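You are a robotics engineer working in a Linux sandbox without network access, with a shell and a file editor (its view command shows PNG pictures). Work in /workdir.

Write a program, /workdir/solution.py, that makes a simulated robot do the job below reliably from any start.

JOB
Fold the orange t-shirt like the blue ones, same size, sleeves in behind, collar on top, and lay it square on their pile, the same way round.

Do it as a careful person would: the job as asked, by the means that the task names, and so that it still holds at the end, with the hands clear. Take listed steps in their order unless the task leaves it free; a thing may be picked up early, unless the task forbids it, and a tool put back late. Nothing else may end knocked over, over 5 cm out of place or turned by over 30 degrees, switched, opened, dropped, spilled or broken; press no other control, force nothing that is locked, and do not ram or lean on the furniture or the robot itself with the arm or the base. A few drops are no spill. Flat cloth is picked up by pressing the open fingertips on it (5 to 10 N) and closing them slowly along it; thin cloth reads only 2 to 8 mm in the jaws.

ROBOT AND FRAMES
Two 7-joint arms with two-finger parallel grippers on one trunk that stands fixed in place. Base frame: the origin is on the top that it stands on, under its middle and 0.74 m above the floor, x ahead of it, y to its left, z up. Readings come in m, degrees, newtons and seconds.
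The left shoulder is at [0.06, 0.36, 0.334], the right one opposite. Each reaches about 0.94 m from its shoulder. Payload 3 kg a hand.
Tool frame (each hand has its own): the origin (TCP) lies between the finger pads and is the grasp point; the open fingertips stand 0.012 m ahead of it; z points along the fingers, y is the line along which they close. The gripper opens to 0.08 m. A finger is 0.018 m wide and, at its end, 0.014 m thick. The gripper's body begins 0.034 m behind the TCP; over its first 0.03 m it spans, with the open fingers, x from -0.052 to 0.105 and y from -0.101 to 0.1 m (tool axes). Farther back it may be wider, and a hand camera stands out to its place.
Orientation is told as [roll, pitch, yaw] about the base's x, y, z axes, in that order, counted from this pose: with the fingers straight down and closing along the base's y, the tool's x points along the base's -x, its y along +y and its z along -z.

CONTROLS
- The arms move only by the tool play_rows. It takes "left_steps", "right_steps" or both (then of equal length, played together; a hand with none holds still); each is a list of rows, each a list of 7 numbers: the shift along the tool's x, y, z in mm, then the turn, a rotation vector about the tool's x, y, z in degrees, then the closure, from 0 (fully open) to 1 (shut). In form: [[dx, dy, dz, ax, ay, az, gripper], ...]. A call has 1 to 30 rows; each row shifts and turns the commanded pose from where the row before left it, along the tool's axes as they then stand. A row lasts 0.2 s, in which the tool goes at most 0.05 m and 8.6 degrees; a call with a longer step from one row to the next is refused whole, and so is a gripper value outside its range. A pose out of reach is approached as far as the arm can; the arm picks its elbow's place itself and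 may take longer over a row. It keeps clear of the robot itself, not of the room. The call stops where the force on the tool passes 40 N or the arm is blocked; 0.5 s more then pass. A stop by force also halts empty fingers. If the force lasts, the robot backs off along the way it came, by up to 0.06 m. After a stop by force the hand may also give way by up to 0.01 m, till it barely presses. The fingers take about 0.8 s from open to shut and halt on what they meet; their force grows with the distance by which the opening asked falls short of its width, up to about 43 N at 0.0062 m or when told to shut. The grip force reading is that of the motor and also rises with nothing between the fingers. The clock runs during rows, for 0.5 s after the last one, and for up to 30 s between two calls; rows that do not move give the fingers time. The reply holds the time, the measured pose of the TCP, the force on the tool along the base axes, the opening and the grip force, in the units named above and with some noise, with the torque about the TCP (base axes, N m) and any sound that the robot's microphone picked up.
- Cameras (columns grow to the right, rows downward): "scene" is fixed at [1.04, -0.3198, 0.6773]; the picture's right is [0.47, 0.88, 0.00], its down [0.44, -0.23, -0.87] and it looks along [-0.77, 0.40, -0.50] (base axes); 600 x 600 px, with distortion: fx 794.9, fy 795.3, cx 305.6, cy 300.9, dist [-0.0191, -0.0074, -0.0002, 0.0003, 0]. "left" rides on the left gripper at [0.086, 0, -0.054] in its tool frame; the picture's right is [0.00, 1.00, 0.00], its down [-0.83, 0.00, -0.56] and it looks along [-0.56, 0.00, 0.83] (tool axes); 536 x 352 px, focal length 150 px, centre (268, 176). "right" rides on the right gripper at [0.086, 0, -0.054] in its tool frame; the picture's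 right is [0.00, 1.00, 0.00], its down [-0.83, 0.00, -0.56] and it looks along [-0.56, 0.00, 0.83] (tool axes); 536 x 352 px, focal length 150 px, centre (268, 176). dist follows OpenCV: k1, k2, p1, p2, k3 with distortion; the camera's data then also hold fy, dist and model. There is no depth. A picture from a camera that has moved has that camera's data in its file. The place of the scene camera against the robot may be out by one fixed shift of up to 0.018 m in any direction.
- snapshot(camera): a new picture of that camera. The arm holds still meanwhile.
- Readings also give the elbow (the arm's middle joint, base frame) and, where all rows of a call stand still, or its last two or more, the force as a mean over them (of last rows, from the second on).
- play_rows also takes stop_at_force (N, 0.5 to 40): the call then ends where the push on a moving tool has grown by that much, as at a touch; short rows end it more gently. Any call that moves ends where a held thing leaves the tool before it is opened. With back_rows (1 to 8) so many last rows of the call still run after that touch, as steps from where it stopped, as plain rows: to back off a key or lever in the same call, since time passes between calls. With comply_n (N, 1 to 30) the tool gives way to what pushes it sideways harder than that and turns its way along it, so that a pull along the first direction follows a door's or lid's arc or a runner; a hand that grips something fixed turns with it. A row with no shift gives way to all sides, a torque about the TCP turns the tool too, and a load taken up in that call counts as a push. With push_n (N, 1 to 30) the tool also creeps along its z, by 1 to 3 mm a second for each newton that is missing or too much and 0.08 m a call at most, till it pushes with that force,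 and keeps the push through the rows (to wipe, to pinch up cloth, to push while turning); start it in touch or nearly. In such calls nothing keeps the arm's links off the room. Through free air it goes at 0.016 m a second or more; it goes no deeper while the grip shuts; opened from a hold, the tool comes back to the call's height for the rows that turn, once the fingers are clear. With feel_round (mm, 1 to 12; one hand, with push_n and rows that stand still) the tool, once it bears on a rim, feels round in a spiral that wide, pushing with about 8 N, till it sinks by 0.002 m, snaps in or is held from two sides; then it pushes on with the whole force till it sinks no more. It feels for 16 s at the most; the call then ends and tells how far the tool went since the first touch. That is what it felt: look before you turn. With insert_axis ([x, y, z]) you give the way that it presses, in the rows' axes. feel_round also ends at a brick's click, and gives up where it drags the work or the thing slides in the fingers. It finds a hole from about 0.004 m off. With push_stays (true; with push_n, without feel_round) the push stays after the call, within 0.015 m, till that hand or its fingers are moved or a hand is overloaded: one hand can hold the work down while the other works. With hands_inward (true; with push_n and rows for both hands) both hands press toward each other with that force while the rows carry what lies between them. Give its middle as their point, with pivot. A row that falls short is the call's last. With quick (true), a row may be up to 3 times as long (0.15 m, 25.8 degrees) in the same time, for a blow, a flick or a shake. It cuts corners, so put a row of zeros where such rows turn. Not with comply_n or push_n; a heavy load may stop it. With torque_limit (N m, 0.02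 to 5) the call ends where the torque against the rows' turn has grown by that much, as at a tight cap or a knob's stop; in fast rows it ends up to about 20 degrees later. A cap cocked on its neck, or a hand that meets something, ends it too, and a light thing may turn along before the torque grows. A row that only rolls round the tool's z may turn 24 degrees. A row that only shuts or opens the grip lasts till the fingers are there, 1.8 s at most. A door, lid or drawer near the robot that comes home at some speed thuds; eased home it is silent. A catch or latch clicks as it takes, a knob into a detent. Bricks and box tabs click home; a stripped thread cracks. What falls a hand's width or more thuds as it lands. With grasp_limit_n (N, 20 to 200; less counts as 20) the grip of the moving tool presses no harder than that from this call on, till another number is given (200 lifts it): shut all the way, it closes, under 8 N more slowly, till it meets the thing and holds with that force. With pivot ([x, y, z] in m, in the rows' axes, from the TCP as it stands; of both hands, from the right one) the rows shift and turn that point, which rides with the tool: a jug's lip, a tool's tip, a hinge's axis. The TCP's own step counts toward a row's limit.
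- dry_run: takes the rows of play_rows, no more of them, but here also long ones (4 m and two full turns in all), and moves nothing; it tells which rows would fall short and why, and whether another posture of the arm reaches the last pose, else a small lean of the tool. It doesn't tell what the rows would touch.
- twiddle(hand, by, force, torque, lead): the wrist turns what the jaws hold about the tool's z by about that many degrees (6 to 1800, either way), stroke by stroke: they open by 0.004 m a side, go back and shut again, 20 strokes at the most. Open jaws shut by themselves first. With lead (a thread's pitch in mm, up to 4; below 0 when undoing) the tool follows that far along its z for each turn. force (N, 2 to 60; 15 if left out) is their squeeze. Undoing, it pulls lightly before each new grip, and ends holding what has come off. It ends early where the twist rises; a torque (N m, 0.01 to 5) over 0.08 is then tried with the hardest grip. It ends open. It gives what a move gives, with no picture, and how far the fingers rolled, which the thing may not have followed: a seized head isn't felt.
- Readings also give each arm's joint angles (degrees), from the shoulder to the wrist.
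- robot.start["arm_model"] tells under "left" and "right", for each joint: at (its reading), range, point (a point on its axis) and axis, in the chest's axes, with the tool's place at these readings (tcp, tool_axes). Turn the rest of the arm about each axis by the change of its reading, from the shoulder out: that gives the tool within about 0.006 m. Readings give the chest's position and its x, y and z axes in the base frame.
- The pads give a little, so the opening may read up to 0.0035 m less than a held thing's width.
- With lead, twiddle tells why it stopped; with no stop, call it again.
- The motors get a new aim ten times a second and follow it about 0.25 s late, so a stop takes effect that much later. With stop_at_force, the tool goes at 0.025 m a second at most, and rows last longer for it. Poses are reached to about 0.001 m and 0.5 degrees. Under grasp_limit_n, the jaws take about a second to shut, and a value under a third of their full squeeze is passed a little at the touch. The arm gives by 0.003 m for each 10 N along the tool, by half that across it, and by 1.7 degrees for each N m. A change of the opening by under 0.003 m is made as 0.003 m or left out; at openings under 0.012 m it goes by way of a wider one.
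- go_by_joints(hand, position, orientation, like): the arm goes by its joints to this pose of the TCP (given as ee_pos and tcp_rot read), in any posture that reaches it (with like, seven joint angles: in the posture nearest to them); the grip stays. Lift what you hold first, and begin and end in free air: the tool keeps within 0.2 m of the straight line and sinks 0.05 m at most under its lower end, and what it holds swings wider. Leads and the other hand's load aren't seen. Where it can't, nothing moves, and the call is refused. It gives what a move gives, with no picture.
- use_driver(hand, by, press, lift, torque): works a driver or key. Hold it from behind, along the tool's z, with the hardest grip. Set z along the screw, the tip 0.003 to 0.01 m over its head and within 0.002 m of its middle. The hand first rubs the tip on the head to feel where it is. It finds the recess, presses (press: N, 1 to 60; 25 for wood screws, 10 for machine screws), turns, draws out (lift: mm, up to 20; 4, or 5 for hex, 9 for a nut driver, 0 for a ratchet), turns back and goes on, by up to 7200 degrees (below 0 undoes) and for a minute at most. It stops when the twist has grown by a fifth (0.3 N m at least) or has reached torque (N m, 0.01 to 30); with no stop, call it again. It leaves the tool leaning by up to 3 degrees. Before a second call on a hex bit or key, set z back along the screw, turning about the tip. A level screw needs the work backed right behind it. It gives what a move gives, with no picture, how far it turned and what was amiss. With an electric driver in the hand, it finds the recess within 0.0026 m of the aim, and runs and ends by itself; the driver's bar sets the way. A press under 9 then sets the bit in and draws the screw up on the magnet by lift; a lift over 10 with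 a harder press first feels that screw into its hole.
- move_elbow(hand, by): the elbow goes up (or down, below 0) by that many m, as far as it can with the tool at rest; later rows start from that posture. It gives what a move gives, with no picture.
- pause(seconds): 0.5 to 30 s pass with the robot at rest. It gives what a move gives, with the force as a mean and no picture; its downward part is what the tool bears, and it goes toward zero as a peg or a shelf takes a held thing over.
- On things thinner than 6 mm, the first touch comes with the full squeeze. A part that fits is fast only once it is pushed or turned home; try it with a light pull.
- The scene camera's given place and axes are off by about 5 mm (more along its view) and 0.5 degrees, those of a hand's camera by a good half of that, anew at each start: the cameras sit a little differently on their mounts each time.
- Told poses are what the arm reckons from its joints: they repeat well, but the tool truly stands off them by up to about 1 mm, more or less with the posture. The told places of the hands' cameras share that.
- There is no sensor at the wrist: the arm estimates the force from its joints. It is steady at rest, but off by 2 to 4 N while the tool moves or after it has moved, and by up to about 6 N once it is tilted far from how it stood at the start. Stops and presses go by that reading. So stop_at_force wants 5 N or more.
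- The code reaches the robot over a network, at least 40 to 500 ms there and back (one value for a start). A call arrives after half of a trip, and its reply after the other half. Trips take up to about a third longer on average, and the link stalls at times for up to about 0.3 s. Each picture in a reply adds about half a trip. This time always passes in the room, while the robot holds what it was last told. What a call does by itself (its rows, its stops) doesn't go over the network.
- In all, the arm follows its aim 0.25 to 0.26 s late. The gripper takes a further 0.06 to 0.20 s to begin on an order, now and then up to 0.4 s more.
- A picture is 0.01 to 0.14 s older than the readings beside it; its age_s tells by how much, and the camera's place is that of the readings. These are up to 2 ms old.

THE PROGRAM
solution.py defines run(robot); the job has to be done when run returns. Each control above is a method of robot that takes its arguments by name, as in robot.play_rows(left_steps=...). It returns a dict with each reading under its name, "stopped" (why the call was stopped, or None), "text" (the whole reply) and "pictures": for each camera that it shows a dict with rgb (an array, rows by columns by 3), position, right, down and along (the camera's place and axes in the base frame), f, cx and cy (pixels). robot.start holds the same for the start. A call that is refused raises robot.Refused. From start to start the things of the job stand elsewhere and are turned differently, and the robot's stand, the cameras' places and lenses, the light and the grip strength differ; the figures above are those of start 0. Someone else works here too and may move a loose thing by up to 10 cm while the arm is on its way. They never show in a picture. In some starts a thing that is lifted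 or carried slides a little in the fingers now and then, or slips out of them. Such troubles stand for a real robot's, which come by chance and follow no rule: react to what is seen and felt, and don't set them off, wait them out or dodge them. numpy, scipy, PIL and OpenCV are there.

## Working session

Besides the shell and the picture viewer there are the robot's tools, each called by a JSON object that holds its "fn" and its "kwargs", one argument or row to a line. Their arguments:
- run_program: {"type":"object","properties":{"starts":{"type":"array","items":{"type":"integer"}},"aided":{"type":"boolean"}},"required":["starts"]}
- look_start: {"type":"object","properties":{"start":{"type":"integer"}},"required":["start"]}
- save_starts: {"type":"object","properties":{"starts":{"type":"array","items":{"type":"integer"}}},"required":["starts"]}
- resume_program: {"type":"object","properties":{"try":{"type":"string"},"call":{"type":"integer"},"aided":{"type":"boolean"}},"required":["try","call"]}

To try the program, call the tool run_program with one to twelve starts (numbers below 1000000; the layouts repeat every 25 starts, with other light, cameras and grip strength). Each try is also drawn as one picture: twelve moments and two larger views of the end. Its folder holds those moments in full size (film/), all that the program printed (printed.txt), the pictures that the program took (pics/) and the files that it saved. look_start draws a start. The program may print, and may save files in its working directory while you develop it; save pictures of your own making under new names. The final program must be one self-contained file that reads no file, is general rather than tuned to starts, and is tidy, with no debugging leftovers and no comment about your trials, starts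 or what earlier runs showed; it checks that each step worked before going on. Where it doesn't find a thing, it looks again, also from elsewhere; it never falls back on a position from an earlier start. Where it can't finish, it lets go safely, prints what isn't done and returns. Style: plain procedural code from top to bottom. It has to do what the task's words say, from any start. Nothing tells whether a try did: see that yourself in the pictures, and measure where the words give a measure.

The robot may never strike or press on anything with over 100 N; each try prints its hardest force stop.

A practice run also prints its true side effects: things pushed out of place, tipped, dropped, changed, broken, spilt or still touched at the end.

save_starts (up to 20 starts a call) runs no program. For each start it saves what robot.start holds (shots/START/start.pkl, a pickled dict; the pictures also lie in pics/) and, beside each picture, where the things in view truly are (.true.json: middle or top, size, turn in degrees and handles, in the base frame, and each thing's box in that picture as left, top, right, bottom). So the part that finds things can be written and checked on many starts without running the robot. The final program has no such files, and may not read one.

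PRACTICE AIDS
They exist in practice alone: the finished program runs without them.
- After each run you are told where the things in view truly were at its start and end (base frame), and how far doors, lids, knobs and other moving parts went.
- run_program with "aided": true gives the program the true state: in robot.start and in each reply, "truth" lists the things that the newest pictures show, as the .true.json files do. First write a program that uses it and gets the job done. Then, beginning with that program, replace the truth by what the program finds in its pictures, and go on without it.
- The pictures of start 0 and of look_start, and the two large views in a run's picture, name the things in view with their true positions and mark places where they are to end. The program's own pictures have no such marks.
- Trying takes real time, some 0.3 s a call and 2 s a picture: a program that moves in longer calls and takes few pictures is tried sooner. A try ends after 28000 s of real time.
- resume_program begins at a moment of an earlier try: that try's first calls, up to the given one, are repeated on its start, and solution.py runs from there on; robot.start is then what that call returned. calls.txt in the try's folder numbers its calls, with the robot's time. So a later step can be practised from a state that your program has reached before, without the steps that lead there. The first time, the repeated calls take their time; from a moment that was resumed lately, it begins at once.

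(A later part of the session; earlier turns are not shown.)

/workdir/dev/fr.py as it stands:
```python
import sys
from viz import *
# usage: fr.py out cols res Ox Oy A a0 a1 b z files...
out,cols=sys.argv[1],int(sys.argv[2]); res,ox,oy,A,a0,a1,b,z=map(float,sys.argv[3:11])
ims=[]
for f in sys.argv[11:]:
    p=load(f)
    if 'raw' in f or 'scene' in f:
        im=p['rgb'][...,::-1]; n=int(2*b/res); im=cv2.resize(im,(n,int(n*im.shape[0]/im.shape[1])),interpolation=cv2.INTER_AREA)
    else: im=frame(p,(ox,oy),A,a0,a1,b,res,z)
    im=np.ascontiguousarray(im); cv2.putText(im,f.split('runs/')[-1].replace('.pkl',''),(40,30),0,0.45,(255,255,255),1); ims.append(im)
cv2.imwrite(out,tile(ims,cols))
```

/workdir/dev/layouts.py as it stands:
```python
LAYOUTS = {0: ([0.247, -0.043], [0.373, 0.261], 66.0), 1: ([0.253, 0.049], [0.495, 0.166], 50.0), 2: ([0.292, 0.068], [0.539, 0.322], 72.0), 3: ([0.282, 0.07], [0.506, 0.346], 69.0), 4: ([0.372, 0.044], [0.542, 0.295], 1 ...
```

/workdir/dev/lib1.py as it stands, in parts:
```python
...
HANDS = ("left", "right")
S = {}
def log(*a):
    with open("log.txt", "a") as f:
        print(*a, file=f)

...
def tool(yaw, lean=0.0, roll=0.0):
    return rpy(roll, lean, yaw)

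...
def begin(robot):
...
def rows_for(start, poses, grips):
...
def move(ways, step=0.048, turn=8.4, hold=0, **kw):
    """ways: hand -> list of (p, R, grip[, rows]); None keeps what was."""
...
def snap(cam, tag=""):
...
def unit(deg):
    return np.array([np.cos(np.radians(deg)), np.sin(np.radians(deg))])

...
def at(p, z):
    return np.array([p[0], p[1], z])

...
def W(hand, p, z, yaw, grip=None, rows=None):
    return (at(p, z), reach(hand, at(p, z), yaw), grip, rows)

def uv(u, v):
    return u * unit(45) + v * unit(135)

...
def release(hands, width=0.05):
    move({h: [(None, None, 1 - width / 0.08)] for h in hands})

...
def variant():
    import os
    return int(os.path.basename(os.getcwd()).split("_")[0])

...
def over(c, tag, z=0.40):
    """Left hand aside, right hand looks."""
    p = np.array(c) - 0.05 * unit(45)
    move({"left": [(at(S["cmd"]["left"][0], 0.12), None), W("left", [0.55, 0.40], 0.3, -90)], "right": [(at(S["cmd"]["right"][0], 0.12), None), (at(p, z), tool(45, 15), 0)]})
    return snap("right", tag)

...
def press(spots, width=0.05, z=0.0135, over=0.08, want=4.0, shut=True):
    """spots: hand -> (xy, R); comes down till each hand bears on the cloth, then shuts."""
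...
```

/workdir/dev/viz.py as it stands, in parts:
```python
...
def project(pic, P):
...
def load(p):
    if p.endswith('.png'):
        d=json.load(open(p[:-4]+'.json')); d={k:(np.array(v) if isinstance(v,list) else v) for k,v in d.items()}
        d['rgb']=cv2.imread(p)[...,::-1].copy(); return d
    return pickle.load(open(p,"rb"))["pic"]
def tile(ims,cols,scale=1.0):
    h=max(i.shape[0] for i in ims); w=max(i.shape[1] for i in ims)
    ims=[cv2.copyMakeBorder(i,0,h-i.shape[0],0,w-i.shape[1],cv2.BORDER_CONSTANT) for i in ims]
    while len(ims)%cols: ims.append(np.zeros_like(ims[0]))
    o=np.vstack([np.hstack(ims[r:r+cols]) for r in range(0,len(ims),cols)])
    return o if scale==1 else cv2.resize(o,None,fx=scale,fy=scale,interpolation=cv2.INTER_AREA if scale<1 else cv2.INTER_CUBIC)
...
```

View /workdir/my/a.png

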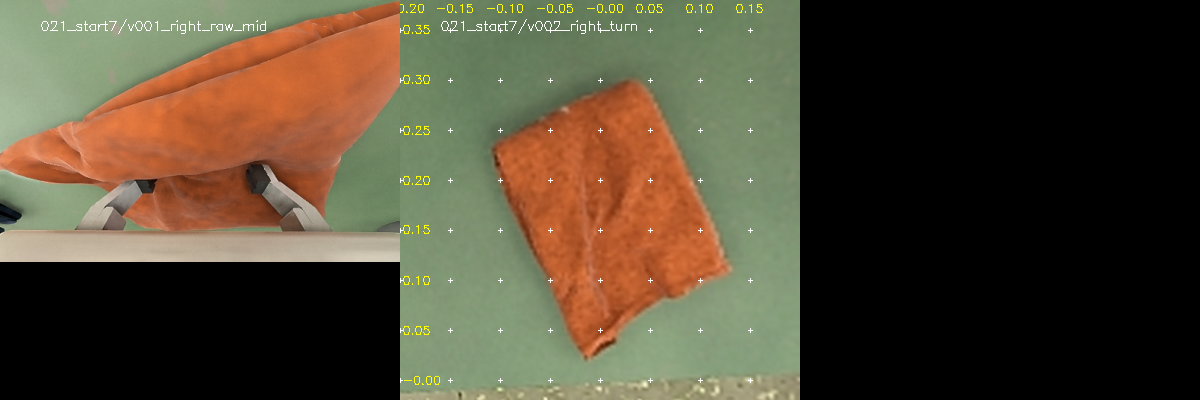

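```bash
cd /workdir/dev; ls ../shots/3/pics; cat > col.py <<'EOF'
import numpy as np, cv2, pickle
from viz import *
from layouts import LAYOUTS
ims=[]
for i in range(25):
    s=pickle.load(open(f'../shots/{i}/start.pkl','rb'))
    out=[]
    for cam in ('left','right'):
        p=s['pictures'][cam]
        def samp(xy,z,r=0.04):
            g=np.mgrid[-r:r:9j,-r:r:9j].reshape(2,-1).T+xy
            u,v=project(p,np.c_[g,np.full(len(g),z)])
            ok=(u>0)&(u<535)&(v>0)&(v<200)
            if ok.sum()<30: return None
            return np.median(p['rgb'][v[ok].astype(int),u[ok].astype(int)],0).astype(int).tolist()
        h,c,_=LAYOUTS[i]
        out.append((samp(h,0.04),samp(c,0.04),samp(np.array(h)+[-0.14,0.14],0,0.02)))
    print(i,out)
    ims.append(s['pictures']['left']['rgb'][:230,60:476,::-1])
cv2.imwrite('../my/a.png',tile(ims,5,0.62))
EOF
python3 col.py
```

```text
000_left.json
000_left.png
000_left.true.json
000_right.json
000_right.png
000_right.true.json
000_scene.json
000_scene.png
000_scene.true.json
0 [(None, [67, 98, 135], None), (None, None, None)]
1 [(None, [86, 131, 178], None), (None, [89, 129, 175], None)]
2 [([200, 104, 57], [78, 116, 158], None), (None, [90, 129, 170], None)]
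3 [(None, [65, 94, 123], None), (None, [81, 112, 145], None)]
4 [([208, 113, 64], [75, 117, 168], None), (None, [70, 96, 133], None)]
5 [([252, 127, 70], [98, 135, 182], None), (None, [97, 131, 175], None)]
6 [(None, [66, 93, 128], None), ([151, 68, 33], [65, 83, 108], None)]
7 [([190, 100, 54], [74, 109, 147], [121, 148, 112]), ([166, 83, 42], [70, 96, 128], None)]
8 [(None, None, None), (None, None, None)]
9 [(None, [84, 126, 178], None), (None, None, None)]
10 [([160, 80, 40], [59, 88, 121], None), ([179, 86, 42], [72, 97, 127], None)]
11 [(None, [71, 106, 148], None), (None, None, None)]
12 [(None, [66, 90, 124], None), (None, None, None)]
13 [([193, 93, 47], [80, 112, 150], None), (None, [77, 100, 133], None)]
14 [([181, 95, 52], [68, 105, 146], None), (None, [85, 115, 150], None)]
15 [(None, [69, 104, 148], None), (None, [86, 109, 145], None)]
16 [([191, 94, 48], [80, 111, 148], None), (None, [82, 110, 150], None)]
17 [([201, 102, 52], [79, 114, 154], None), (None, [82, 104, 130], None)]
18 [(None, [81, 112, 157], None), (None, None, None)]
19 [(None, [80, 124, 177], None), (None, [68, 95, 131], None)]
20 [(None, [74, 113, 161], None), (None, [91, 116, 151], None)]
21 [(None, [71, 108, 158], None), (None, [70, 102, 146], None)]
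22 [(None, [61, 94, 142], None), (None, [70, 98, 142], None)]
23 [(None, [62, 94, 135], None), (None, None, None)]
24 [([179, 90, 49], [69, 100, 144], None), (None, [78, 111, 158], None)]
```

View /workdir/my/a.png

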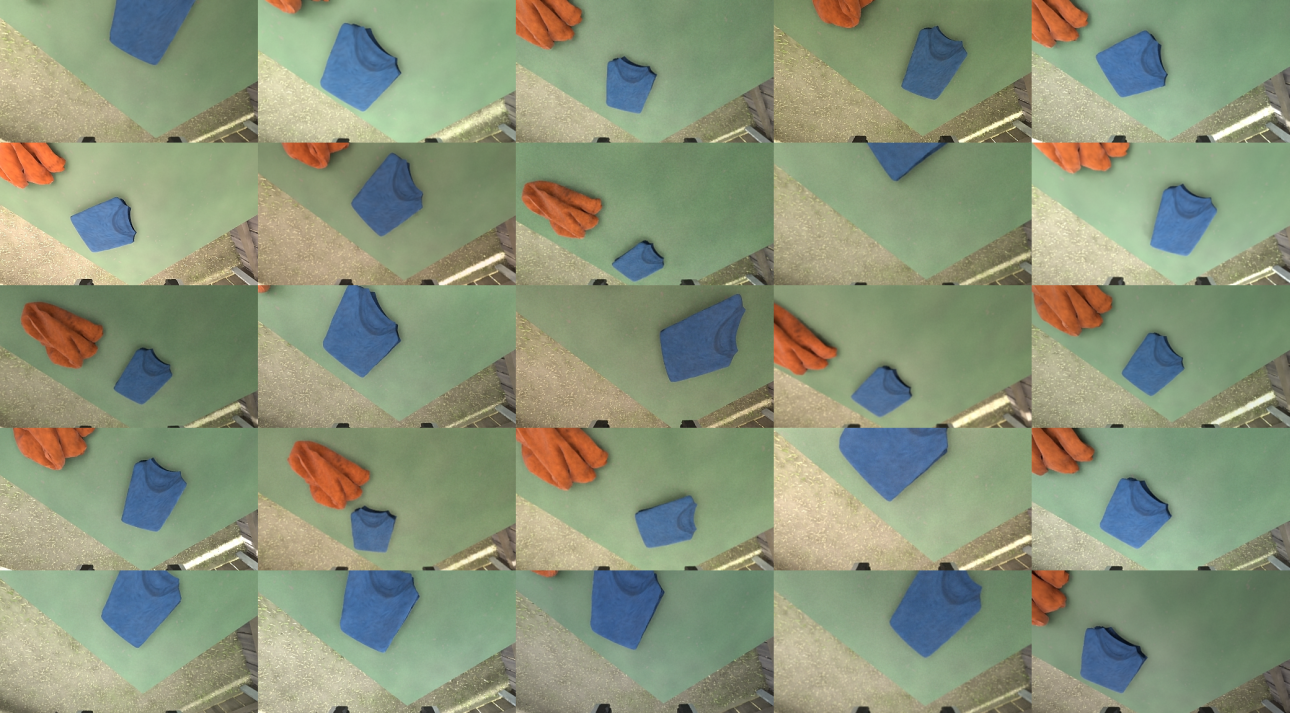

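```bash
cd /workdir/dev; python3 - <<'EOF'
from layouts import LAYOUTS
from viz import unit
import numpy as np
for i,(h,c,y) in LAYOUTS.items():
    c=np.array(c); f=lambda a,b:c+a*unit(y+90)+b*unit(y)
    R=np.array([.06,-.36]);L=np.array([.06,.36])
    n=np.linalg.norm
    print(i,'collarR %.2f collarL %.2f foldR %.2f  foldstartR %.2f'%(n(f(.09,-.07)-R),n(f(.09,.07)-L),n(f(-.1,-.07)-R),n(f(-.13,-.07)-R)), end=' | ' if i%2==0 else '\n')
EOF
cat >> lib1.py <<'EOF'

def to_plane(pic, px, z):
    px = np.asarray(px, float)
    rays = np.asarray(pic["along"]) + ((px[:, :1] - pic["cx"]) * np.asarray(pic["right"]) + (px[:, 1:] - pic["cy"]) * np.asarray(pic["down"])) / pic["f"]
    c = np.asarray(pic["position"])
    return (c + rays * ((z - c[2]) / np.minimum(rays[:, 2:], -1e-3)))[:, :2]

def outline(pic, z):
    im = cv2.resize(pic["rgb"], None, fx=2, fy=2, interpolation=cv2.INTER_LINEAR).astype(float)
    r, g, b = im.transpose(2, 0, 1)
    m = ((r - g) / (r + g + 1) > 0.14) & ((r - b) / (r + b + 1) > 0.3)
    best = None
    for c in cv2.findContours(m.astype(np.uint8), cv2.RETR_EXTERNAL, cv2.CHAIN_APPROX_NONE)[0]:
        P = to_plane(pic, (c[:, 0] - 0.5) / 2, z).astype(np.float32)
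        a = cv2.contourArea(P)
        if P[:, 0].mean() > 0.05 and np.abs(P).max() < 1 and (best is None or a > best[0]):
            best = (a, P)
    return best[1]

def rect(P, near):
    """Middle, heading (the one nearest to near), length along it, width."""
    c, (w, h), t = cv2.minAreaRect(P * 1000)
    k = round((near - t) / 90)
    return np.array(c) / 1000, t + 90 * k, (h if k % 2 else w) / 1000, (w if k % 2 else h) / 1000
EOF
cat > e16.py <<'EOF'
def run(robot):
    begin(robot)
    O, A = np.array([0.5375, 0.0025]), 132
    P = lambda a, b: O + a * unit(A) + b * unit(A - 90)
    RL, RR = tool(A - 270, -8), tool(A - 90, -8)
    bl, br = 0.07, -0.062
    spots = {"left": (P(0.006, bl), RL), "right": (P(0.012, br), RR)}
    move({h: [(at(p, 0.2) + (0.04 if h == "left" else -0.04) * at(unit(A - 90), 0), R)] for h, (p, R) in spots.items()})
    press(spots, 0.05, z=0.011)
    def both(path, **kw):
        move({"left": [(at(P(a, bl), z), None) for a, z in path], "right": [(at(P(a, br), z), None) for a, z in path]}, **kw)
    both([(0.01, 0.1), (0.01, 0.19)], step=0.035, hold=1)
    snap("right", "raw_up")
    both([(0.06, 0.17), (0.13, 0.11), (0.19, 0.045), (0.205, 0.03)], step=0.03)
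    snap("right", "raw_down")
    release(HANDS, 0.04)
    pic = over(P(0.13, 0), "half")
    log("rect", rect(outline(pic, 0.015), A))
EOF
cat layouts.py lib1.py e16.py > ../solution.py
```

```text
0 collarR 0.63 collarL 0.26 foldR 0.64  foldstartR 0.65 | 1 collarR 0.62 collarL 0.42 foldR 0.62  foldstartR 0.63
2 collarR 0.74 collarL 0.42 foldR 0.80  foldstartR 0.82 | 3 collarR 0.75 collarL 0.40 foldR 0.79  foldstartR 0.80
4 collarR 0.82 collarL 0.52 foldR 0.70  foldstartR 0.68 | 5 collarR 0.85 collarL 0.55 foldR 0.73  foldstartR 0.71
6 collarR 0.75 collarL 0.44 foldR 0.69  foldstartR 0.69 | 7 collarR 0.93 collarL 0.62 foldR 0.88  foldstartR 0.88
8 collarR 0.67 collarL 0.30 foldR 0.57  foldstartR 0.56 | 9 collarR 0.74 collarL 0.42 foldR 0.80  foldstartR 0.81
10 collarR 0.82 collarL 0.46 foldR 0.82  foldstartR 0.82 | 11 collarR 0.66 collarL 0.41 foldR 0.63  foldstartR 0.63
12 collarR 0.83 collarL 0.45 foldR 0.70  foldstartR 0.68 | 13 collarR 0.86 collarL 0.57 foldR 0.82  foldstartR 0.82
14 collarR 0.79 collarL 0.52 foldR 0.77  foldstartR 0.77 | 15 collarR 0.82 collarL 0.43 foldR 0.87  foldstartR 0.88
16 collarR 0.72 collarL 0.44 foldR 0.83  foldstartR 0.84 | 17 collarR 0.92 collarL 0.54 foldR 0.79  foldstartR 0.77
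18 collarR 0.64 collarL 0.41 foldR 0.60  foldstartR 0.60 | 19 collarR 0.75 collarL 0.46 foldR 0.73  foldstartR 0.74
20 collarR 0.76 collarL 0.43 foldR 0.75  foldstartR 0.75 | 21 collarR 0.62 collarL 0.35 foldR 0.64  foldstartR 0.65
22 collarR 0.59 collarL 0.35 foldR 0.63  foldstartR 0.64 | 23 collarR 0.81 collarL 0.46 foldR 0.78  foldstartR 0.78
24 collarR 0.74 collarL 0.47 foldR 0.76  foldstartR 0.76 | 
```

{"fn": "resume_program", "kwargs": {
  "try": "runs/016_start7",
  "call": 40,
  "aided": true
}}

```text
start 7: the program ran to its end; ended at 129 s after 13 calls; force stops 0; side effects: none; picture: runs/022_start7/film.png
truly, at the start (base frame, m): orange t-shirt middle [0.428, 0.144, 0.026], its own corners (two of the hem, then the upper outer ends) [[0.416, 0.159, 0.001], [0.417, 0.092, 0.001], [0.417, 0.05, 0.005], [0.408, 0.241, 0.001]], the middle of its top edge [0.371, 0.045, 0.001], 24% lying open; folded blue t-shirt middle [0.665, 0.395, 0.031], turned 38.0 degrees; folded blue t-shirt middle [0.669, 0.412, 0.01], turned 35.0 degrees
truly, at the end (base frame, m): orange t-shirt middle [0.421, 0.136, 0.013], its own corners (two of the hem, then the upper outer ends) [[0.438, 0.184, 0.042], [0.378, 0.164, 0.025], [0.419, 0.189, 0.018], [0.379, 0.122, 0.011]], the middle of its top edge [0.325, 0.244, 0.002], 29% lying open; folded blue t-shirt middle [0.665, 0.395, 0.031], turned 38.0 degrees; folded blue t-shirt middle [0.669, 0.412, 0.01], turned 35.0 degrees
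```

```bash
cd /workdir; cut -c1-260 runs/022_start7/log.txt | tail -10; tail -2 runs/022_start7/calls.txt; cd dev; python3 fr.py ../my/a.png 3 0.001 0.5375 0.0025 132 -0.05 0.35 0.2 0.02 ../runs/022_start7/v00*.pkl
```

```text
move ('l', [0.5886, 0.0539, 0.0166], [0.0, -7.7, -137.7], [-0.7, -2.1, 4.5], 0.0504) ('r', [0.4843, -0.0307, 0.0168], [0.3, -8.1, 42.1], [0.9, 1.1, 5.3], 0.0501) elb -0.03 [[5, 44, 24, 109, -17, 34, -100], [30, 32, 5, 132, -12, 8, 4]] [] t 112.7 real 4.8
move ('l', [0.5882, 0.0535, 0.0171], [0.1, -7.6, -137.8], [1.3, -1.0, 2.6], 0.0042) ('r', [0.4843, -0.0303, 0.0169], [0.2, -8.1, 42.1], [0.7, 1.6, 4.8], 0.0054) elb -0.03 [[5, 44, 24, 109, -17, 34, -100], [31, 32, 5, 132, -12, 8, 4]] [] t 118.4 real 29.2
move ('l', [0.585, 0.0569, 0.1899], [0.1, -7.7, -137.7], [1.0, 2.7, -1.2], 0.0042) ('r', [0.485, -0.032, 0.19], [-0.2, -7.8, 42.0], [1.7, 1.0, -1.4], 0.0039) elb 0.07 [[-2, 24, 33, 112, -8, 50, -104], [23, 8, 14, 135, -3, 30, -3]] [] t 120.5 real 10.5
TRUTH raw_up {'top_z': 0.201, 'own_corners': [[0.58, 0.04, 0.189], [0.531, -0.008, 0.192], [0.423, 0.184, 0.019], [0.387, 0.118, 0.019]], 'lies_open': 0.38, 'neck': [0.327, 0.241, 0.002]}
move ('l', [0.4538, 0.2007, 0.0297], [0.2, -7.7, -137.7], [1.2, -0.3, 1.1], 0.0042) ('r', [0.3548, 0.1115, 0.0304], [-0.3, -7.9, 42.0], [1.6, 1.4, 2.2], 0.0039) elb 0.10 [[-10, 24, 25, 147, -12, 16, -111], [51, 32, 5, 128, -20, 13, 33]] [] t 123.5 real 13.4
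TRUTH raw_down {'top_z': 0.043, 'own_corners': [[0.449, 0.183, 0.029], [0.387, 0.15, 0.042], [0.417, 0.191, 0.017], [0.377, 0.125, 0.007]], 'lies_open': 0.28, 'neck': [0.323, 0.245, 0.002]}
move ('l', [0.4538, 0.2012, 0.0301], [0.1, -7.7, -137.7], [0.5, -2.5, 0.0], 0.0402) ('r', [0.3543, 0.1125, 0.0294], [-0.3, -7.9, 42.1], [1.3, 1.9, 0.4], 0.0399) elb 0.10 [[-10, 24, 25, 147, -12, 16, -111], [52, 32, 5, 128, -20, 13, 33]] [] t 125.3 real 8.3
move ('l', [0.5503, 0.3999, 0.3007], [0.2, 0.2, -89.4], [-1.6, -2.5, -1.2], 0.0402) ('r', [0.4151, 0.0639, 0.3995], [0.0, 14.9, 45.1], [1.7, 0.4, -3.4], 0.0798) elb 0.17 [[-70, -17, 63, 132, 18, 57, -108], [36, 9, 14, 95, -1, 91, 6]] [] t 128.5 real 13.7
TRUTH half {'top_z': 0.049, 'own_corners': [[0.438, 0.184, 0.042], [0.378, 0.164, 0.025], [0.419, 0.189, 0.018], [0.379, 0.122, 0.011]], 'lies_open': 0.29, 'neck': [0.325, 0.244, 0.002]}
rect (array([0.40696936, 0.15543552]), 128.65824508666992, 0.2550901336669922, 0.1895809783935547)
52 128.5 s play_rows
53 128.7 s snapshot
```

View /workdir/my/a.png

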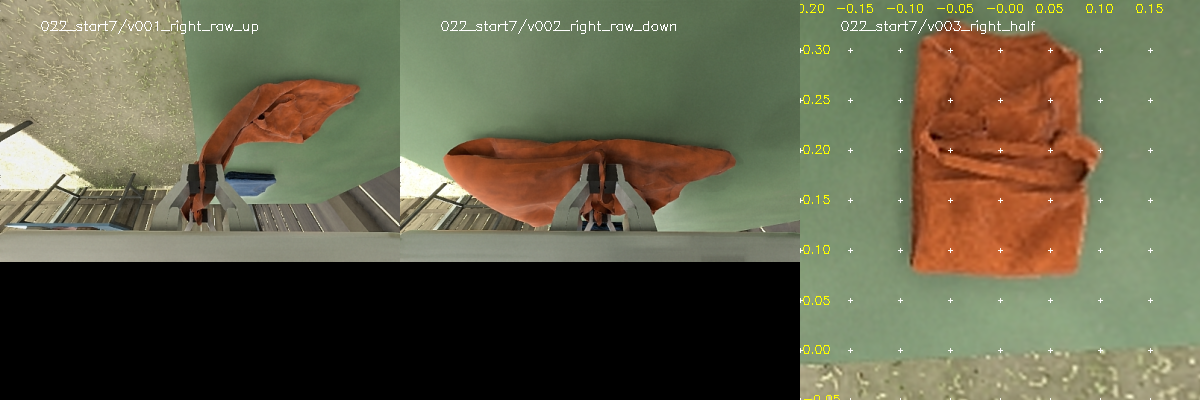

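```bash
cd /workdir/dev; cat > e17.py <<'EOF'
def run(robot):
    begin(robot)
    O, A = np.array([0.5375, 0.0025]), 132
    P = lambda a, b: O + a * unit(A) + b * unit(A - 90)
    AB = lambda Q: np.c_[(Q - O) @ unit(A), (Q - O) @ unit(A - 90)]
    ab = AB(outline(snap("right", "strip"), 0.01))
    low = ab[ab[:, 0] < 0.05]
    bl, br = low[:, 1].max() - 0.022, low[:, 1].min() + 0.022
    al, ar = [low[np.abs(low[:, 1] - b) < 0.008, 0].min() + 0.003 for b in (bl, br)]
    log(bl, br, al, ar, ab[:, 0].max())
    RL, RR = tool(A - 270, -6), tool(A - 90, -6)
    spots = {"left": (P(al, bl), RL), "right": (P(ar, br), RR)}
    move({h: [(at(p, 0.2) + (0.04 if h == "left" else -0.04) * at(unit(A - 90), 0), R)] for h, (p, R) in spots.items()})
    press(spots, 0.05, z=0.011)
    def both(path, **kw):
        move({"left": [(at(P(a, bl), z), None) for a, z in path], "right": [(at(P(a, br), z), None) for a, z in path]}, **kw)
    both([(-0.01, 0.1), (-0.02, 0.2)], step=0.035, hold=1)
    tops = [AB(outline(snap(h, "raw_up"), 0.008))[:, 0].max() for h in HANDS]
    log("tops", tops)
    e = np.mean(tops) - 0.04
    both([(0.08, 0.185), (e - 0.09, 0.125), (e - 0.025, 0.065), (e, 0.035)], step=0.03)
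    snap("right", "raw_down")
    release(HANDS, 0.04)
    pic = over(P(0.18, 0), "half")
    log("rect", rect(outline(pic, 0.015), A))
EOF
cat layouts.py lib1.py e17.py > ../solution.py
```

```text
(no output)
```

{"fn": "resume_program", "kwargs": {
  "try": "runs/016_start7",
  "call": 40,
  "aided": true
}}

```text
start 7: the program crashed; ended at 116 s after 10 calls; force stops 0; side effects: kids tee is still touched; picture: runs/023_start7/film.png
truly, at the start (base frame, m): orange t-shirt middle [0.428, 0.144, 0.026], its own corners (two of the hem, then the upper outer ends) [[0.416, 0.159, 0.001], [0.417, 0.092, 0.001], [0.417, 0.05, 0.005], [0.408, 0.241, 0.001]], the middle of its top edge [0.371, 0.045, 0.001], 24% lying open; folded blue t-shirt middle [0.665, 0.395, 0.031], turned 38.0 degrees; folded blue t-shirt middle [0.669, 0.412, 0.01], turned 35.0 degrees
truly, at the end (base frame, m): orange t-shirt middle [0.462, 0.081, 0.049], its own corners (two of the hem, then the upper outer ends) [[0.595, 0.017, 0.197], [0.546, -0.04, 0.187], [0.435, 0.162, 0.019], [0.395, 0.099, 0.019]], the middle of its top edge [0.341, 0.223, 0.002], 38% lying open; folded blue t-shirt middle [0.665, 0.395, 0.031], turned 38.0 degrees; folded blue t-shirt middle [0.669, 0.412, 0.01], turned 35.0 degrees
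Traceback (most recent call last):
  File "solution.py", line 296, in run
    tops = [AB(outline(snap(h, "raw_up"), 0.008))[:, 0].max() for h in HANDS]
               ~~~~~~~^^^^^^^^^^^^^^^^^^^^^^^^^^
  File "solution.py", line 272, in outline
    return best[1]
           ~~~~^^^
TypeError: 'NoneType' object is not subscriptable
```

```bash
cd /workdir; cut -c1-200 runs/023_start7/log.txt | grep -v ^move; tail -2 runs/023_start7/calls.txt; cd dev; python3 fr.py ../my/a.png 3 0.001 0.5375 0.0025 132 -0.05 0.35 0.2 0.02 ../runs/023_start7/v00[345]*.pkl
```

```text
TRUTH strip {'top_z': 0.038, 'own_corners': [[0.583, 0.024, 0.013], [0.51, -0.018, 0.025], [0.367, 0.265, 0.019], [0.326, 0.203, 0.019]], 'lies_open': 0.49, 'neck': [0.274, 0.323, 0.002]}
0.07111125784500022 -0.06354965938507487 -0.019308917267022475 -0.001813543820044435 0.42772656513953833
TRUTH raw_up {'top_z': 0.207, 'own_corners': [[0.595, 0.017, 0.198], [0.546, -0.04, 0.187], [0.435, 0.162, 0.019], [0.395, 0.099, 0.019]], 'lies_open': 0.38, 'neck': [0.341, 0.223, 0.002]}
TRUTH raw_up {'top_z': 0.207, 'own_corners': [[0.595, 0.017, 0.197], [0.546, -0.04, 0.187], [0.435, 0.162, 0.019], [0.395, 0.099, 0.019]], 'lies_open': 0.38, 'neck': [0.341, 0.223, 0.002]}
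49 115.3 s snapshot
50 115.7 s snapshot
```

View /workdir/my/a.png

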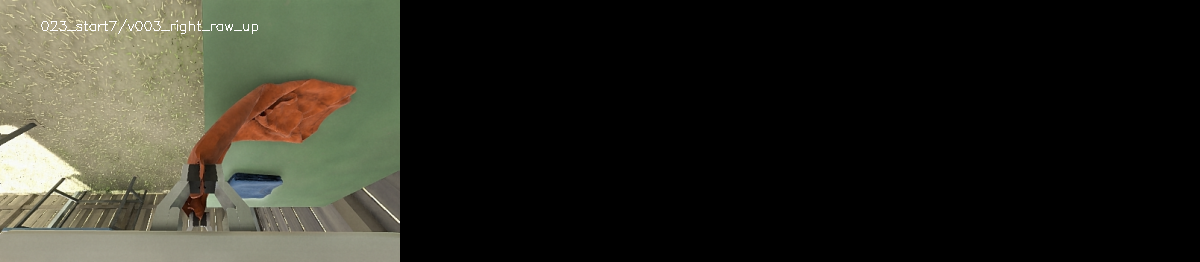

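```bash
cd /workdir/dev; python3 - <<'EOF'
s=open('lib1.py').read()
s=s.replace('''    best = None
    for c in''','''    vv, uu = np.nonzero(m)
    Q = to_plane(pic, (np.c_[uu, vv] - 0.5) / 2, z)
    out = (Q[:, 0] < -0.05) | (np.abs(Q).max(1) > 0.9)
    m[vv[out], uu[out]] = False
    best = None
    for c in''')
open('lib1.py','w').write(s)
EOF
cat > e18.py <<'EOF'
def run(robot):
    begin(robot)
    O, A = np.array([0.5375, 0.0025]), 132
    P = lambda a, b: O + a * unit(A) + b * unit(A - 90)
    AB = lambda Q: np.c_[(Q - O) @ unit(A), (Q - O) @ unit(A - 90)]
    bl, br = 0.0711, -0.0635
    def both(path, **kw):
        move({"left": [(at(P(a, bl), z), None) for a, z in path], "right": [(at(P(a, br), z), None) for a, z in path]}, **kw)
    tops = [AB(outline(snap(h, "raw_up"), 0.008))[:, 0].max() for h in HANDS]
    log("tops", tops)
    e = np.mean(tops) - 0.04
    both([(0.08, 0.185), (e - 0.09, 0.125), (e - 0.025, 0.065), (e, 0.035)], step=0.03)
    snap("right", "raw_down")
    release(HANDS, 0.04)
    pic = over(P(0.18, 0), "half")
    log("rect", rect(outline(pic, 0.015), A))
EOF
cat layouts.py lib1.py e18.py > ../solution.py
```

```text
(no output)
```

{"fn": "resume_program", "kwargs": {
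  "try": "runs/023_start7",
  "call": 48,
  "aided": true
}}

```text
start 7: the program ran to its end; ended at 125 s after 7 calls; force stops 0; side effects: none; picture: runs/024_start7/film.png
truly, at the start (base frame, m): orange t-shirt middle [0.428, 0.144, 0.026], its own corners (two of the hem, then the upper outer ends) [[0.416, 0.159, 0.001], [0.417, 0.092, 0.001], [0.417, 0.05, 0.005], [0.408, 0.241, 0.001]], the middle of its top edge [0.371, 0.045, 0.001], 24% lying open; folded blue t-shirt middle [0.665, 0.395, 0.031], turned 38.0 degrees; folded blue t-shirt middle [0.669, 0.412, 0.01], turned 35.0 degrees
truly, at the end (base frame, m): orange t-shirt middle [0.413, 0.135, 0.015], its own corners (two of the hem, then the upper outer ends) [[0.393, 0.245, 0.022], [0.338, 0.203, 0.012], [0.431, 0.166, 0.017], [0.386, 0.102, 0.017]], the middle of its top edge [0.341, 0.227, 0.002], 25% lying open; folded blue t-shirt middle [0.665, 0.395, 0.031], turned 38.0 degrees; folded blue t-shirt middle [0.669, 0.412, 0.01], turned 35.0 degrees
```

```bash
cd /workdir; cut -c1-200 runs/024_start7/log.txt ; tail -2 runs/024_start7/calls.txt; cd dev; python3 fr.py ../my/a.png 3 0.001 0.5375 0.0025 132 -0.05 0.35 0.2 0.02 ../runs/024_start7/v00[345]*.pkl
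```

```text
TRUTH raw_up {'top_z': 0.207, 'own_corners': [[0.595, 0.017, 0.198], [0.546, -0.04, 0.187], [0.435, 0.162, 0.019], [0.395, 0.099, 0.019]], 'lies_open': 0.38, 'neck': [0.341, 0.223, 0.002]}
TRUTH raw_up {'top_z': 0.207, 'own_corners': [[0.595, 0.017, 0.197], [0.546, -0.04, 0.187], [0.435, 0.162, 0.019], [0.395, 0.099, 0.019]], 'lies_open': 0.38, 'neck': [0.341, 0.223, 0.002]}
tops [np.float64(0.30600113785218636), np.float64(0.31362426037106256)]
move ('l', [0.4081, 0.2511, 0.0363], [-0.2, -6.1, -138.0], [2.1, -0.9, 0.0], 0.0021) ('r', [0.3104, 0.1613, 0.036], [-0.3, -6.0, 42.3], [1.7, 0.5, -0.7], 0.0033) elb 0.18 [[-32, 21, 37, 156, -36, 14, 
TRUTH raw_down {'top_z': 0.048, 'own_corners': [[0.4, 0.236, 0.034], [0.341, 0.194, 0.033], [0.43, 0.167, 0.017], [0.384, 0.105, 0.017]], 'lies_open': 0.25, 'neck': [0.339, 0.227, 0.002]}
move ('l', [0.4085, 0.2511, 0.0366], [-0.2, -6.1, -137.9], [2.0, -1.1, 0.0], 0.0402) ('r', [0.3099, 0.1611, 0.036], [-0.3, -5.9, 42.3], [1.8, 0.7, -1.1], 0.0402) elb 0.18 [[-32, 21, 37, 156, -36, 14, 
move ('l', [0.5493, 0.3997, 0.3009], [-0.1, 0.2, -89.7], [-0.3, -1.8, -0.2], 0.0402) ('r', [0.3816, 0.1002, 0.4005], [0.0, 14.9, 44.9], [1.7, 1.3, -1.4], 0.0798) elb 0.40 [[-107, 28, 108, 131, -30, 62
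TRUTH half {'top_z': 0.045, 'own_corners': [[0.393, 0.245, 0.022], [0.338, 0.203, 0.012], [0.431, 0.166, 0.017], [0.386, 0.102, 0.017]], 'lies_open': 0.25, 'neck': [0.341, 0.227, 0.002]}
rect (array([0.40286078, 0.14643192]), 124.91115188598633, 0.21929261779785156, 0.18250042724609375)
54 124.3 s play_rows
55 124.5 s snapshot
```

View /workdir/my/a.png

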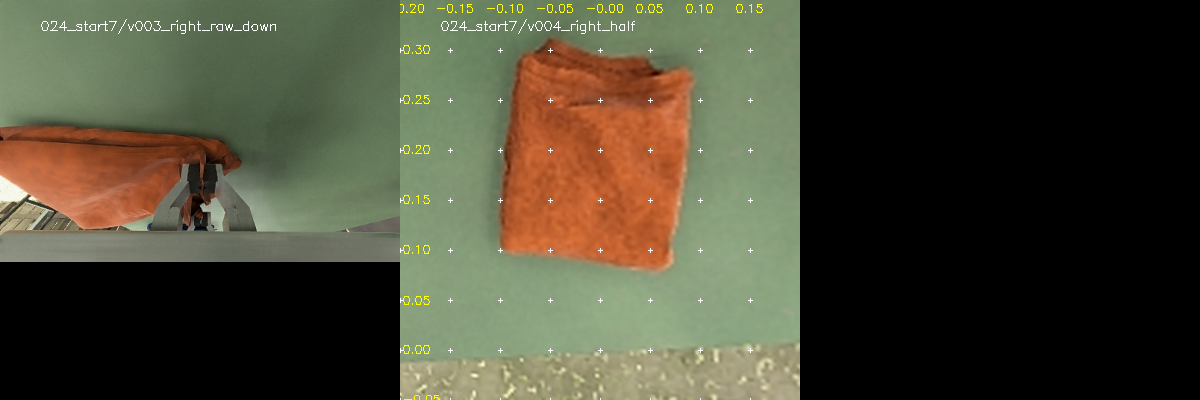

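```bash
cd /workdir/dev; cat > e19.py <<'EOF'
def run(robot):
    begin(robot)
    C, A = np.array([0.403, 0.146]), 125
    P = lambda a, b: C + a * unit(A) + b * unit(A - 90)
    RL, RR = tool(A - 270, -6), tool(A - 90, -6)
    s = -1 if variant() % 2 else 1
    a0 = -0.103 if s < 0 else 0.082
    b = 0.068
    spots = {"left": (P(a0, b), RL), "right": (P(a0, -b), RR)}
    move({h: [(at(p, 0.2) + (0.04 if h == "left" else -0.04) * at(unit(A - 90), 0), R)] for h, (p, R) in spots.items()})
    press(spots, 0.06, z=0.012)
    snap("left", "raw_pinch")
    def both(path, **kw):
        move({"left": [(at(P(a, b + 0.002), z), None) for a, z in path], "right": [(at(P(a, -b - 0.002), z), None) for a, z in path]}, **kw)
    both([(a0, 0.08), (a0 * 0.5, 0.17), (a0 * 0.5, 0.27), (s * 0.14, 0.27)], step=0.045, hold=2)
    snap("scene", "hang")
    both([(s * 0.125, 0.23), (s * 0.08, 0.18), (-s * 0.07, 0.055), (-s * 0.11, 0.03)], step=0.035)
    snap("left", "raw_laid")
    release(HANDS, 0.04)
    pic = over(C, "flip", 0.33)
    log("rect", rect(outline(pic, 0.015), A))
EOF
cat layouts.py lib1.py e19.py > ../solution.py
```

```text
(no output)
```

{"fn": "resume_program", "kwargs": {
  "try": "runs/024_start7",
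  "call": 54,
  "aided": true
}}

```text
start 7: the program ran to its end; ended at 146 s after 13 calls; force stops 0; side effects: none; picture: runs/025_start7/film.png
truly, at the start (base frame, m): orange t-shirt middle [0.428, 0.144, 0.026], its own corners (two of the hem, then the upper outer ends) [[0.416, 0.159, 0.001], [0.417, 0.092, 0.001], [0.417, 0.05, 0.005], [0.408, 0.241, 0.001]], the middle of its top edge [0.371, 0.045, 0.001], 24% lying open; folded blue t-shirt middle [0.665, 0.395, 0.031], turned 38.0 degrees; folded blue t-shirt middle [0.669, 0.412, 0.01], turned 35.0 degrees
truly, at the end (base frame, m): orange t-shirt middle [0.378, 0.185, 0.014], its own corners (two of the hem, then the upper outer ends) [[0.491, 0.172, 0.006], [0.382, 0.112, 0.012], [0.431, 0.166, 0.018], [0.351, 0.16, 0.009]], the middle of its top edge [0.441, 0.074, 0.002], 28% lying open; folded blue t-shirt middle [0.665, 0.395, 0.031], turned 38.0 degrees; folded blue t-shirt middle [0.669, 0.412, 0.01], turned 35.0 degrees
```

{"fn": "resume_program", "kwargs": {
  "try": "runs/024_start7",
  "call": 54,
  "aided": true
}}

```text
start 7: the program ran to its end; ended at 145 s after 12 calls; force stops 0; side effects: none; picture: runs/026_start7/film.png
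truly, at the start (base frame, m): orange t-shirt middle [0.428, 0.144, 0.026], its own corners (two of the hem, then the upper outer ends) [[0.416, 0.159, 0.001], [0.417, 0.092, 0.001], [0.417, 0.05, 0.005], [0.408, 0.241, 0.001]], the middle of its top edge [0.371, 0.045, 0.001], 24% lying open; folded blue t-shirt middle [0.665, 0.395, 0.031], turned 38.0 degrees; folded blue t-shirt middle [0.669, 0.412, 0.01], turned 35.0 degrees
truly, at the end (base frame, m): orange t-shirt middle [0.4, 0.114, 0.02], its own corners (two of the hem, then the upper outer ends) [[0.525, 0.058, 0.015], [0.471, 0.034, 0.028], [0.415, 0.14, 0.042], [0.373, 0.115, 0.024]], the middle of its top edge [0.384, 0.046, 0.035], 26% lying open; folded blue t-shirt middle [0.665, 0.395, 0.031], turned 38.0 degrees; folded blue t-shirt middle [0.669, 0.412, 0.01], turned 35.0 degrees
```

```bash
cd /workdir; for r in 025 026; do cut -c1-170 runs/${r}_start7/log.txt | tail -10; done; cd dev; python3 fr.py ../my/a.png 3 0.0007 0.403 0.146 305 -0.15 0.15 0.15 0.02 ../runs/025_start7/v00[134]*.pkl ../runs/026_start7/v00[134]*.pkl
```

```text
move ('l', [0.517, 0.1, 0.0204], [-0.1, -5.9, -144.9], [-0.8, 2.3, 7.1], 0.0075) ('r', [0.4071, 0.0252, 0.0196], [0.4, -6.3, 35.0], [0.7, 2.5, 7.7], 0.0066) elb 0.08 [[-2
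TRUTH raw_pinch {'top_z': 0.038, 'own_corners': [[0.413, 0.231, 0.021], [0.351, 0.185, 0.014], [0.443, 0.151, 0.017], [0.4, 0.084, 0.017]], 'lies_open': 0.24, 'neck': [0.
move ('l', [0.5405, 0.0714, 0.2694], [-0.1, -6.0, -144.9], [-0.5, -1.2, -0.7], 0.0072) ('r', [0.4263, -0.0077, 0.2699], [0.2, -6.0, 35.0], [1.9, 2.6, 0.5], 0.0063) elb 0.
TRUTH hang {'top_z': 0.281, 'own_corners': [[0.538, 0.064, 0.085], [0.463, 0.013, 0.093], [0.521, 0.038, 0.149], [0.45, 0.013, 0.181]], 'lies_open': 0.08, 'neck': [0.5, -
move ('l', [0.3973, 0.2765, 0.0304], [0.2, -6.0, -145.0], [-0.5, -3.1, 2.1], 0.0075) ('r', [0.283, 0.1969, 0.0315], [0.1, -6.1, 35.0], [3.5, 2.0, 0.2], 0.0063) elb 0.26 [
TRUTH raw_laid {'top_z': 0.043, 'own_corners': [[0.491, 0.172, 0.006], [0.38, 0.113, 0.014], [0.429, 0.167, 0.018], [0.35, 0.16, 0.009]], 'lies_open': 0.26, 'neck': [0.43
move ('l', [0.3968, 0.2768, 0.0308], [0.1, -6.0, -144.9], [1.1, -1.5, 0.0], 0.0405) ('r', [0.2829, 0.1967, 0.0304], [0.1, -6.1, 35.0], [1.5, 1.8, -0.3], 0.0405) elb 0.25 
move ('l', [0.551, 0.4009, 0.3002], [-0.1, -0.2, -89.9], [-1.7, -0.7, 0.1], 0.0405) ('r', [0.3671, 0.1111, 0.3309], [0.1, 15.0, 45.1], [0.6, 0.8, -3.0], 0.0801) elb 0.38 
TRUTH flip {'top_z': 0.04, 'own_corners': [[0.491, 0.172, 0.006], [0.382, 0.112, 0.012], [0.431, 0.166, 0.018], [0.351, 0.16, 0.009]], 'lies_open': 0.28, 'neck': [0.441, 
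rect (array([0.38592822, 0.17000282]), 125.68636322021484, 0.2295357666015625, 0.20294024658203125)
move ('l', [0.4127, 0.2526, 0.0204], [0.3, -6.2, -145.4], [0.0, -0.6, 7.9], 0.0048) ('r', [0.3011, 0.1761, 0.0206], [0.2, -6.4, 34.7], [2.4, 1.2, 2.7], 0.0057) elb 0.24 [
TRUTH raw_pinch {'top_z': 0.046, 'own_corners': [[0.406, 0.25, 0.025], [0.331, 0.218, 0.021], [0.42, 0.183, 0.016], [0.374, 0.12, 0.016]], 'lies_open': 0.23, 'neck': [0.3
move ('l', [0.3803, 0.3014, 0.2705], [0.1, -6.0, -145.3], [0.8, 0.8, -1.8], 0.0048) ('r', [0.2653, 0.2213, 0.2703], [0.0, -6.0, 34.8], [1.0, 0.4, -0.4], 0.0057) elb 0.58 
TRUTH hang {'top_z': 0.287, 'own_corners': [[0.373, 0.298, 0.275], [0.268, 0.268, 0.26], [0.292, 0.288, 0.153], [0.296, 0.213, 0.154]], 'lies_open': 0.13, 'neck': [0.252,
move ('l', [0.5238, 0.0967, 0.0299], [0.0, -6.0, -145.3], [0.6, 1.8, -1.1], 0.0048) ('r', [0.4081, 0.0166, 0.031], [0.1, -6.1, 34.9], [0.5, 3.4, 1.6], 0.0057) elb 0.09 [[
TRUTH raw_laid {'top_z': 0.078, 'own_corners': [[0.517, 0.093, 0.036], [0.428, 0.053, 0.04], [0.418, 0.132, 0.043], [0.375, 0.109, 0.025]], 'lies_open': 0.21, 'neck': [0.
move ('l', [0.5236, 0.0965, 0.0303], [0.0, -6.0, -145.3], [1.4, 1.7, -1.4], 0.0399) ('r', [0.4082, 0.0164, 0.0306], [0.1, -6.0, 34.8], [0.9, 2.2, -0.3], 0.0396) elb 0.09 
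move ('l', [0.5516, 0.3999, 0.3002], [-0.2, -0.1, -90.2], [1.4, -2.2, -0.2], 0.0399) ('r', [0.3675, 0.1105, 0.3305], [0.1, 15.0, 44.7], [2.9, 0.5, -1.1], 0.0798) elb 0.40
TRUTH flip {'top_z': 0.074, 'own_corners': [[0.525, 0.058, 0.015], [0.471, 0.034, 0.028], [0.415, 0.14, 0.042], [0.373, 0.115, 0.024]], 'lies_open': 0.26, 'neck': [0.384,
rect (array([0.42214578, 0.0985163 ]), 137.9574432373047, 0.2283430633544922, 0.1856468963623047)
```

View /workdir/my/a.png

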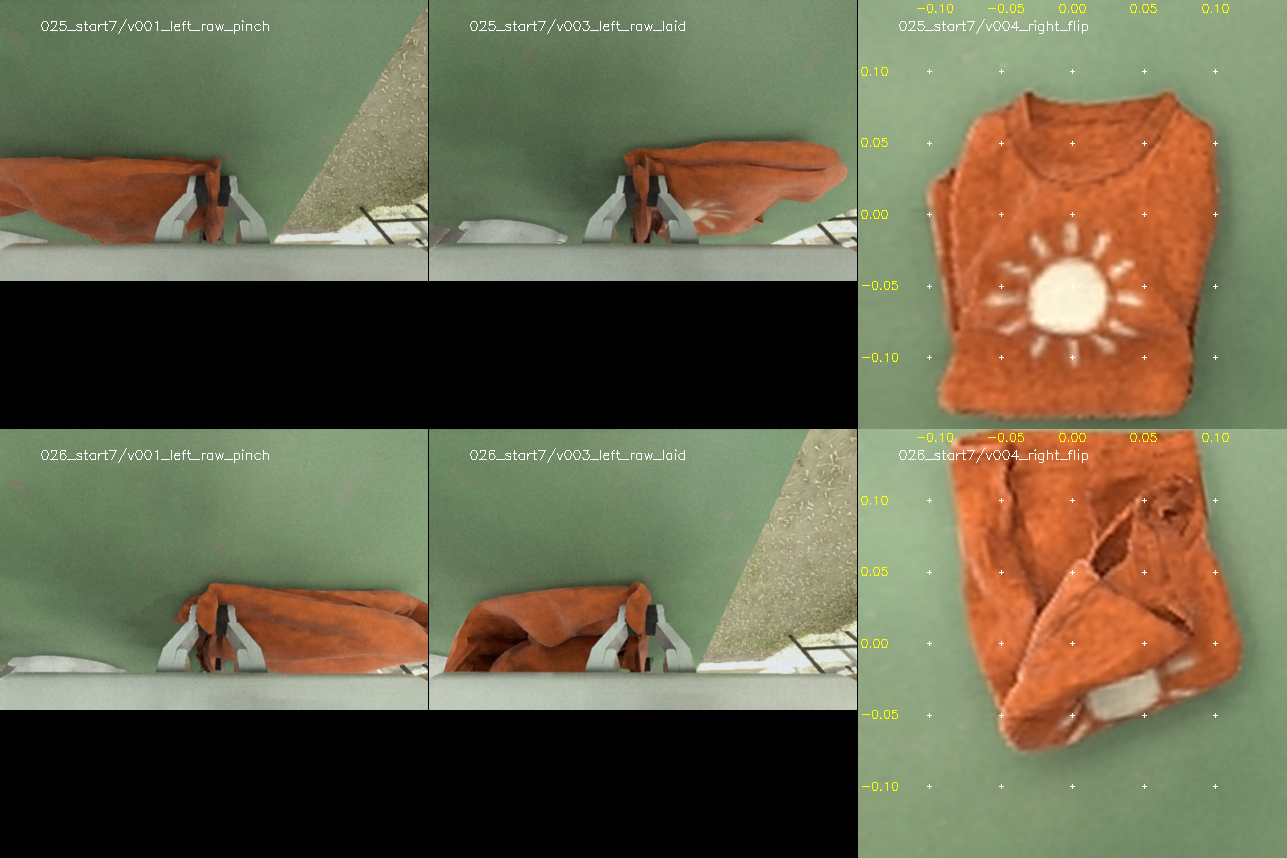

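```bash
cd /workdir/dev; cat > e20.py <<'EOF'
def dry(ways):
    args = {h + "_steps": rows_for(S["cmd"][h], [e[:2] for e in w], [0.5] * len(w)) for h, w in ways.items()}
    return S["robot"].dry_run(**args)

def run(robot):
    begin(robot)
    move({"right": [W("right", uv(0.2, -0.36), 0.2, 135)], "left": [W("left", uv(0.25, -0.15), 0.2, -45)]})
    r = dry({"left": [W("left", uv(0.2, -0.1), 0.015, -45)]})
    log({k: v for k, v in r.items() if k != "truth"})
    r = dry({"left": [W("left", uv(0.05, -0.05), 0.015, -45)]})
    log({k: v for k, v in r.items() if k != "truth"})
    for name, yaw, lean, roll in (("cam+v", -45, 0, 0), ("cam+v lean15", -45, 15, 0), ("cam+u", -135, 0, 0), ("cam+u lean-15", -135, -15, 0), ("cam60", -90, 0, 0), ("cam60 -15", -90, -15, 0), ("cam-u 25", 45, 25, 0)):
        out = []
        for v in (-0.12, -0.06, 0.0):
            lo, hi = -0.05, 0.2
            for k in range(5):
                u = (lo + hi) / 2
                t = dry({"left": [(at(uv(u + 0.06, v - 0.03), 0.12), tool(yaw, lean, roll)), (at(uv(u, v), 0.015), tool(yaw, lean, roll))]})["text"]
                if "every row is in reach" in t:
                    hi = u
                else:
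                    lo, why = u, t
            out.append(round(hi, 3))
        log(name, out, why[-150:].replace("\n", " "))
EOF
cat layouts.py lib1.py e20.py > ../solution.py
```

```text
(no output)
```

{"fn": "run_program", "kwargs": {
  "starts": [7],
  "aided": true
}}

```text
start 7: the program ran to its end; ended at 26 s after 108 calls; force stops 0; side effects: none; picture: runs/027_start7/film.png
truly, at the start (base frame, m): orange t-shirt middle [0.428, 0.144, 0.026], its own corners (two of the hem, then the upper outer ends) [[0.416, 0.159, 0.001], [0.417, 0.092, 0.001], [0.417, 0.05, 0.005], [0.408, 0.241, 0.001]], the middle of its top edge [0.371, 0.045, 0.001], 24% lying open; folded blue t-shirt middle [0.665, 0.395, 0.031], turned 38.0 degrees; folded blue t-shirt middle [0.669, 0.412, 0.01], turned 35.0 degrees
truly, at the end (base frame, m): orange t-shirt middle [0.428, 0.144, 0.026], its own corners (two of the hem, then the upper outer ends) [[0.416, 0.159, 0.001], [0.417, 0.092, 0.001], [0.417, 0.05, 0.005], [0.408, 0.241, 0.001]], the middle of its top edge [0.371, 0.045, 0.001], 24% lying open
```

```bash
cd /workdir; cut -c1-900 runs/027_start7/log.txt
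```

```text
move ('r', [0.3957, -0.1128, 0.2009], [0.1, 0.0, 135.1], [0.2, 1.3, -3.2], 0.0801) ('l', [0.2819, 0.0707, 0.2002], [0.1, 0.1, -44.9], [1.1, 1.2, 0.2], 0.0801) elb 0.34 [[27, -10, 9, 152, 2, 38, -101], [26, -21, 29, 161, 16, 39, -4]] [] t 4.2 real 2.7
{'stopped': None, 'text': 'every row is in reach', 'every row is in reach': '', 'pictures': {}}
{'stopped': None, 'text': "left hand would fall short: row 1 (row 1: the arm would meet the robot's body; short by 0.035 m and 0.0 degrees; no clear posture reaches the last pose from here)", 'left hand would fall short': "row 1 (row 1: the arm would meet the robot's body; short by 0.035 m and 0.0 degrees; no clear posture reaches the last pose from here)", 'pictures': {}}
cam+v [0.044, 0.091, 0.2] short: row 1, 2 (row 1: joint 4 at its end (1 is at the shoulder); short by 0.018 m and 0.0 degrees; another posture of the arm reaches the last pose)
cam+v lean15 [0.138, 0.067, 0.145] 5 m and 0.0 degrees; no clear posture reaches the last pose from here; it does with the tool turned by [-10.0, 10.0, 4.0] degrees about the base axes)
cam+u [0.044, 0.067, 0.2] short: row 1, 2 (row 1: joint 4 at its end (1 is at the shoulder); short by 0.015 m and 8.0 degrees; another posture of the arm reaches the last pose)
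cam+u lean-15 [0.036, 0.067, 0.075] 17 m and 0.0 degrees; no clear posture reaches the last pose from here; it does with the tool turned by [-15.0, 0.0, 3.0] degrees about the base axes)
cam60 [-0.042, 0.114, 0.2] short: row 1, 2 (row 1: joint 4 at its end (1 is at the shoulder); short by 0.018 m and 6.0 degrees; another posture of the arm reaches the last pose)
cam60 -15 [0.091, 0.106, 0.2] hort: row 1, 2 (row 1: joint 4 at its end (1 is at the shoulder); short by 0.054 m and 18.0 degrees; another posture of the arm reaches the last pose)
cam-u 25 [0.036, 0.059, 0.2]  short: row 1, 2 (row 1: joint 4 at its end (1 is at the shoulder); short by 0.01 m and 6.0 degrees; another posture of the arm reaches the last pose)
```

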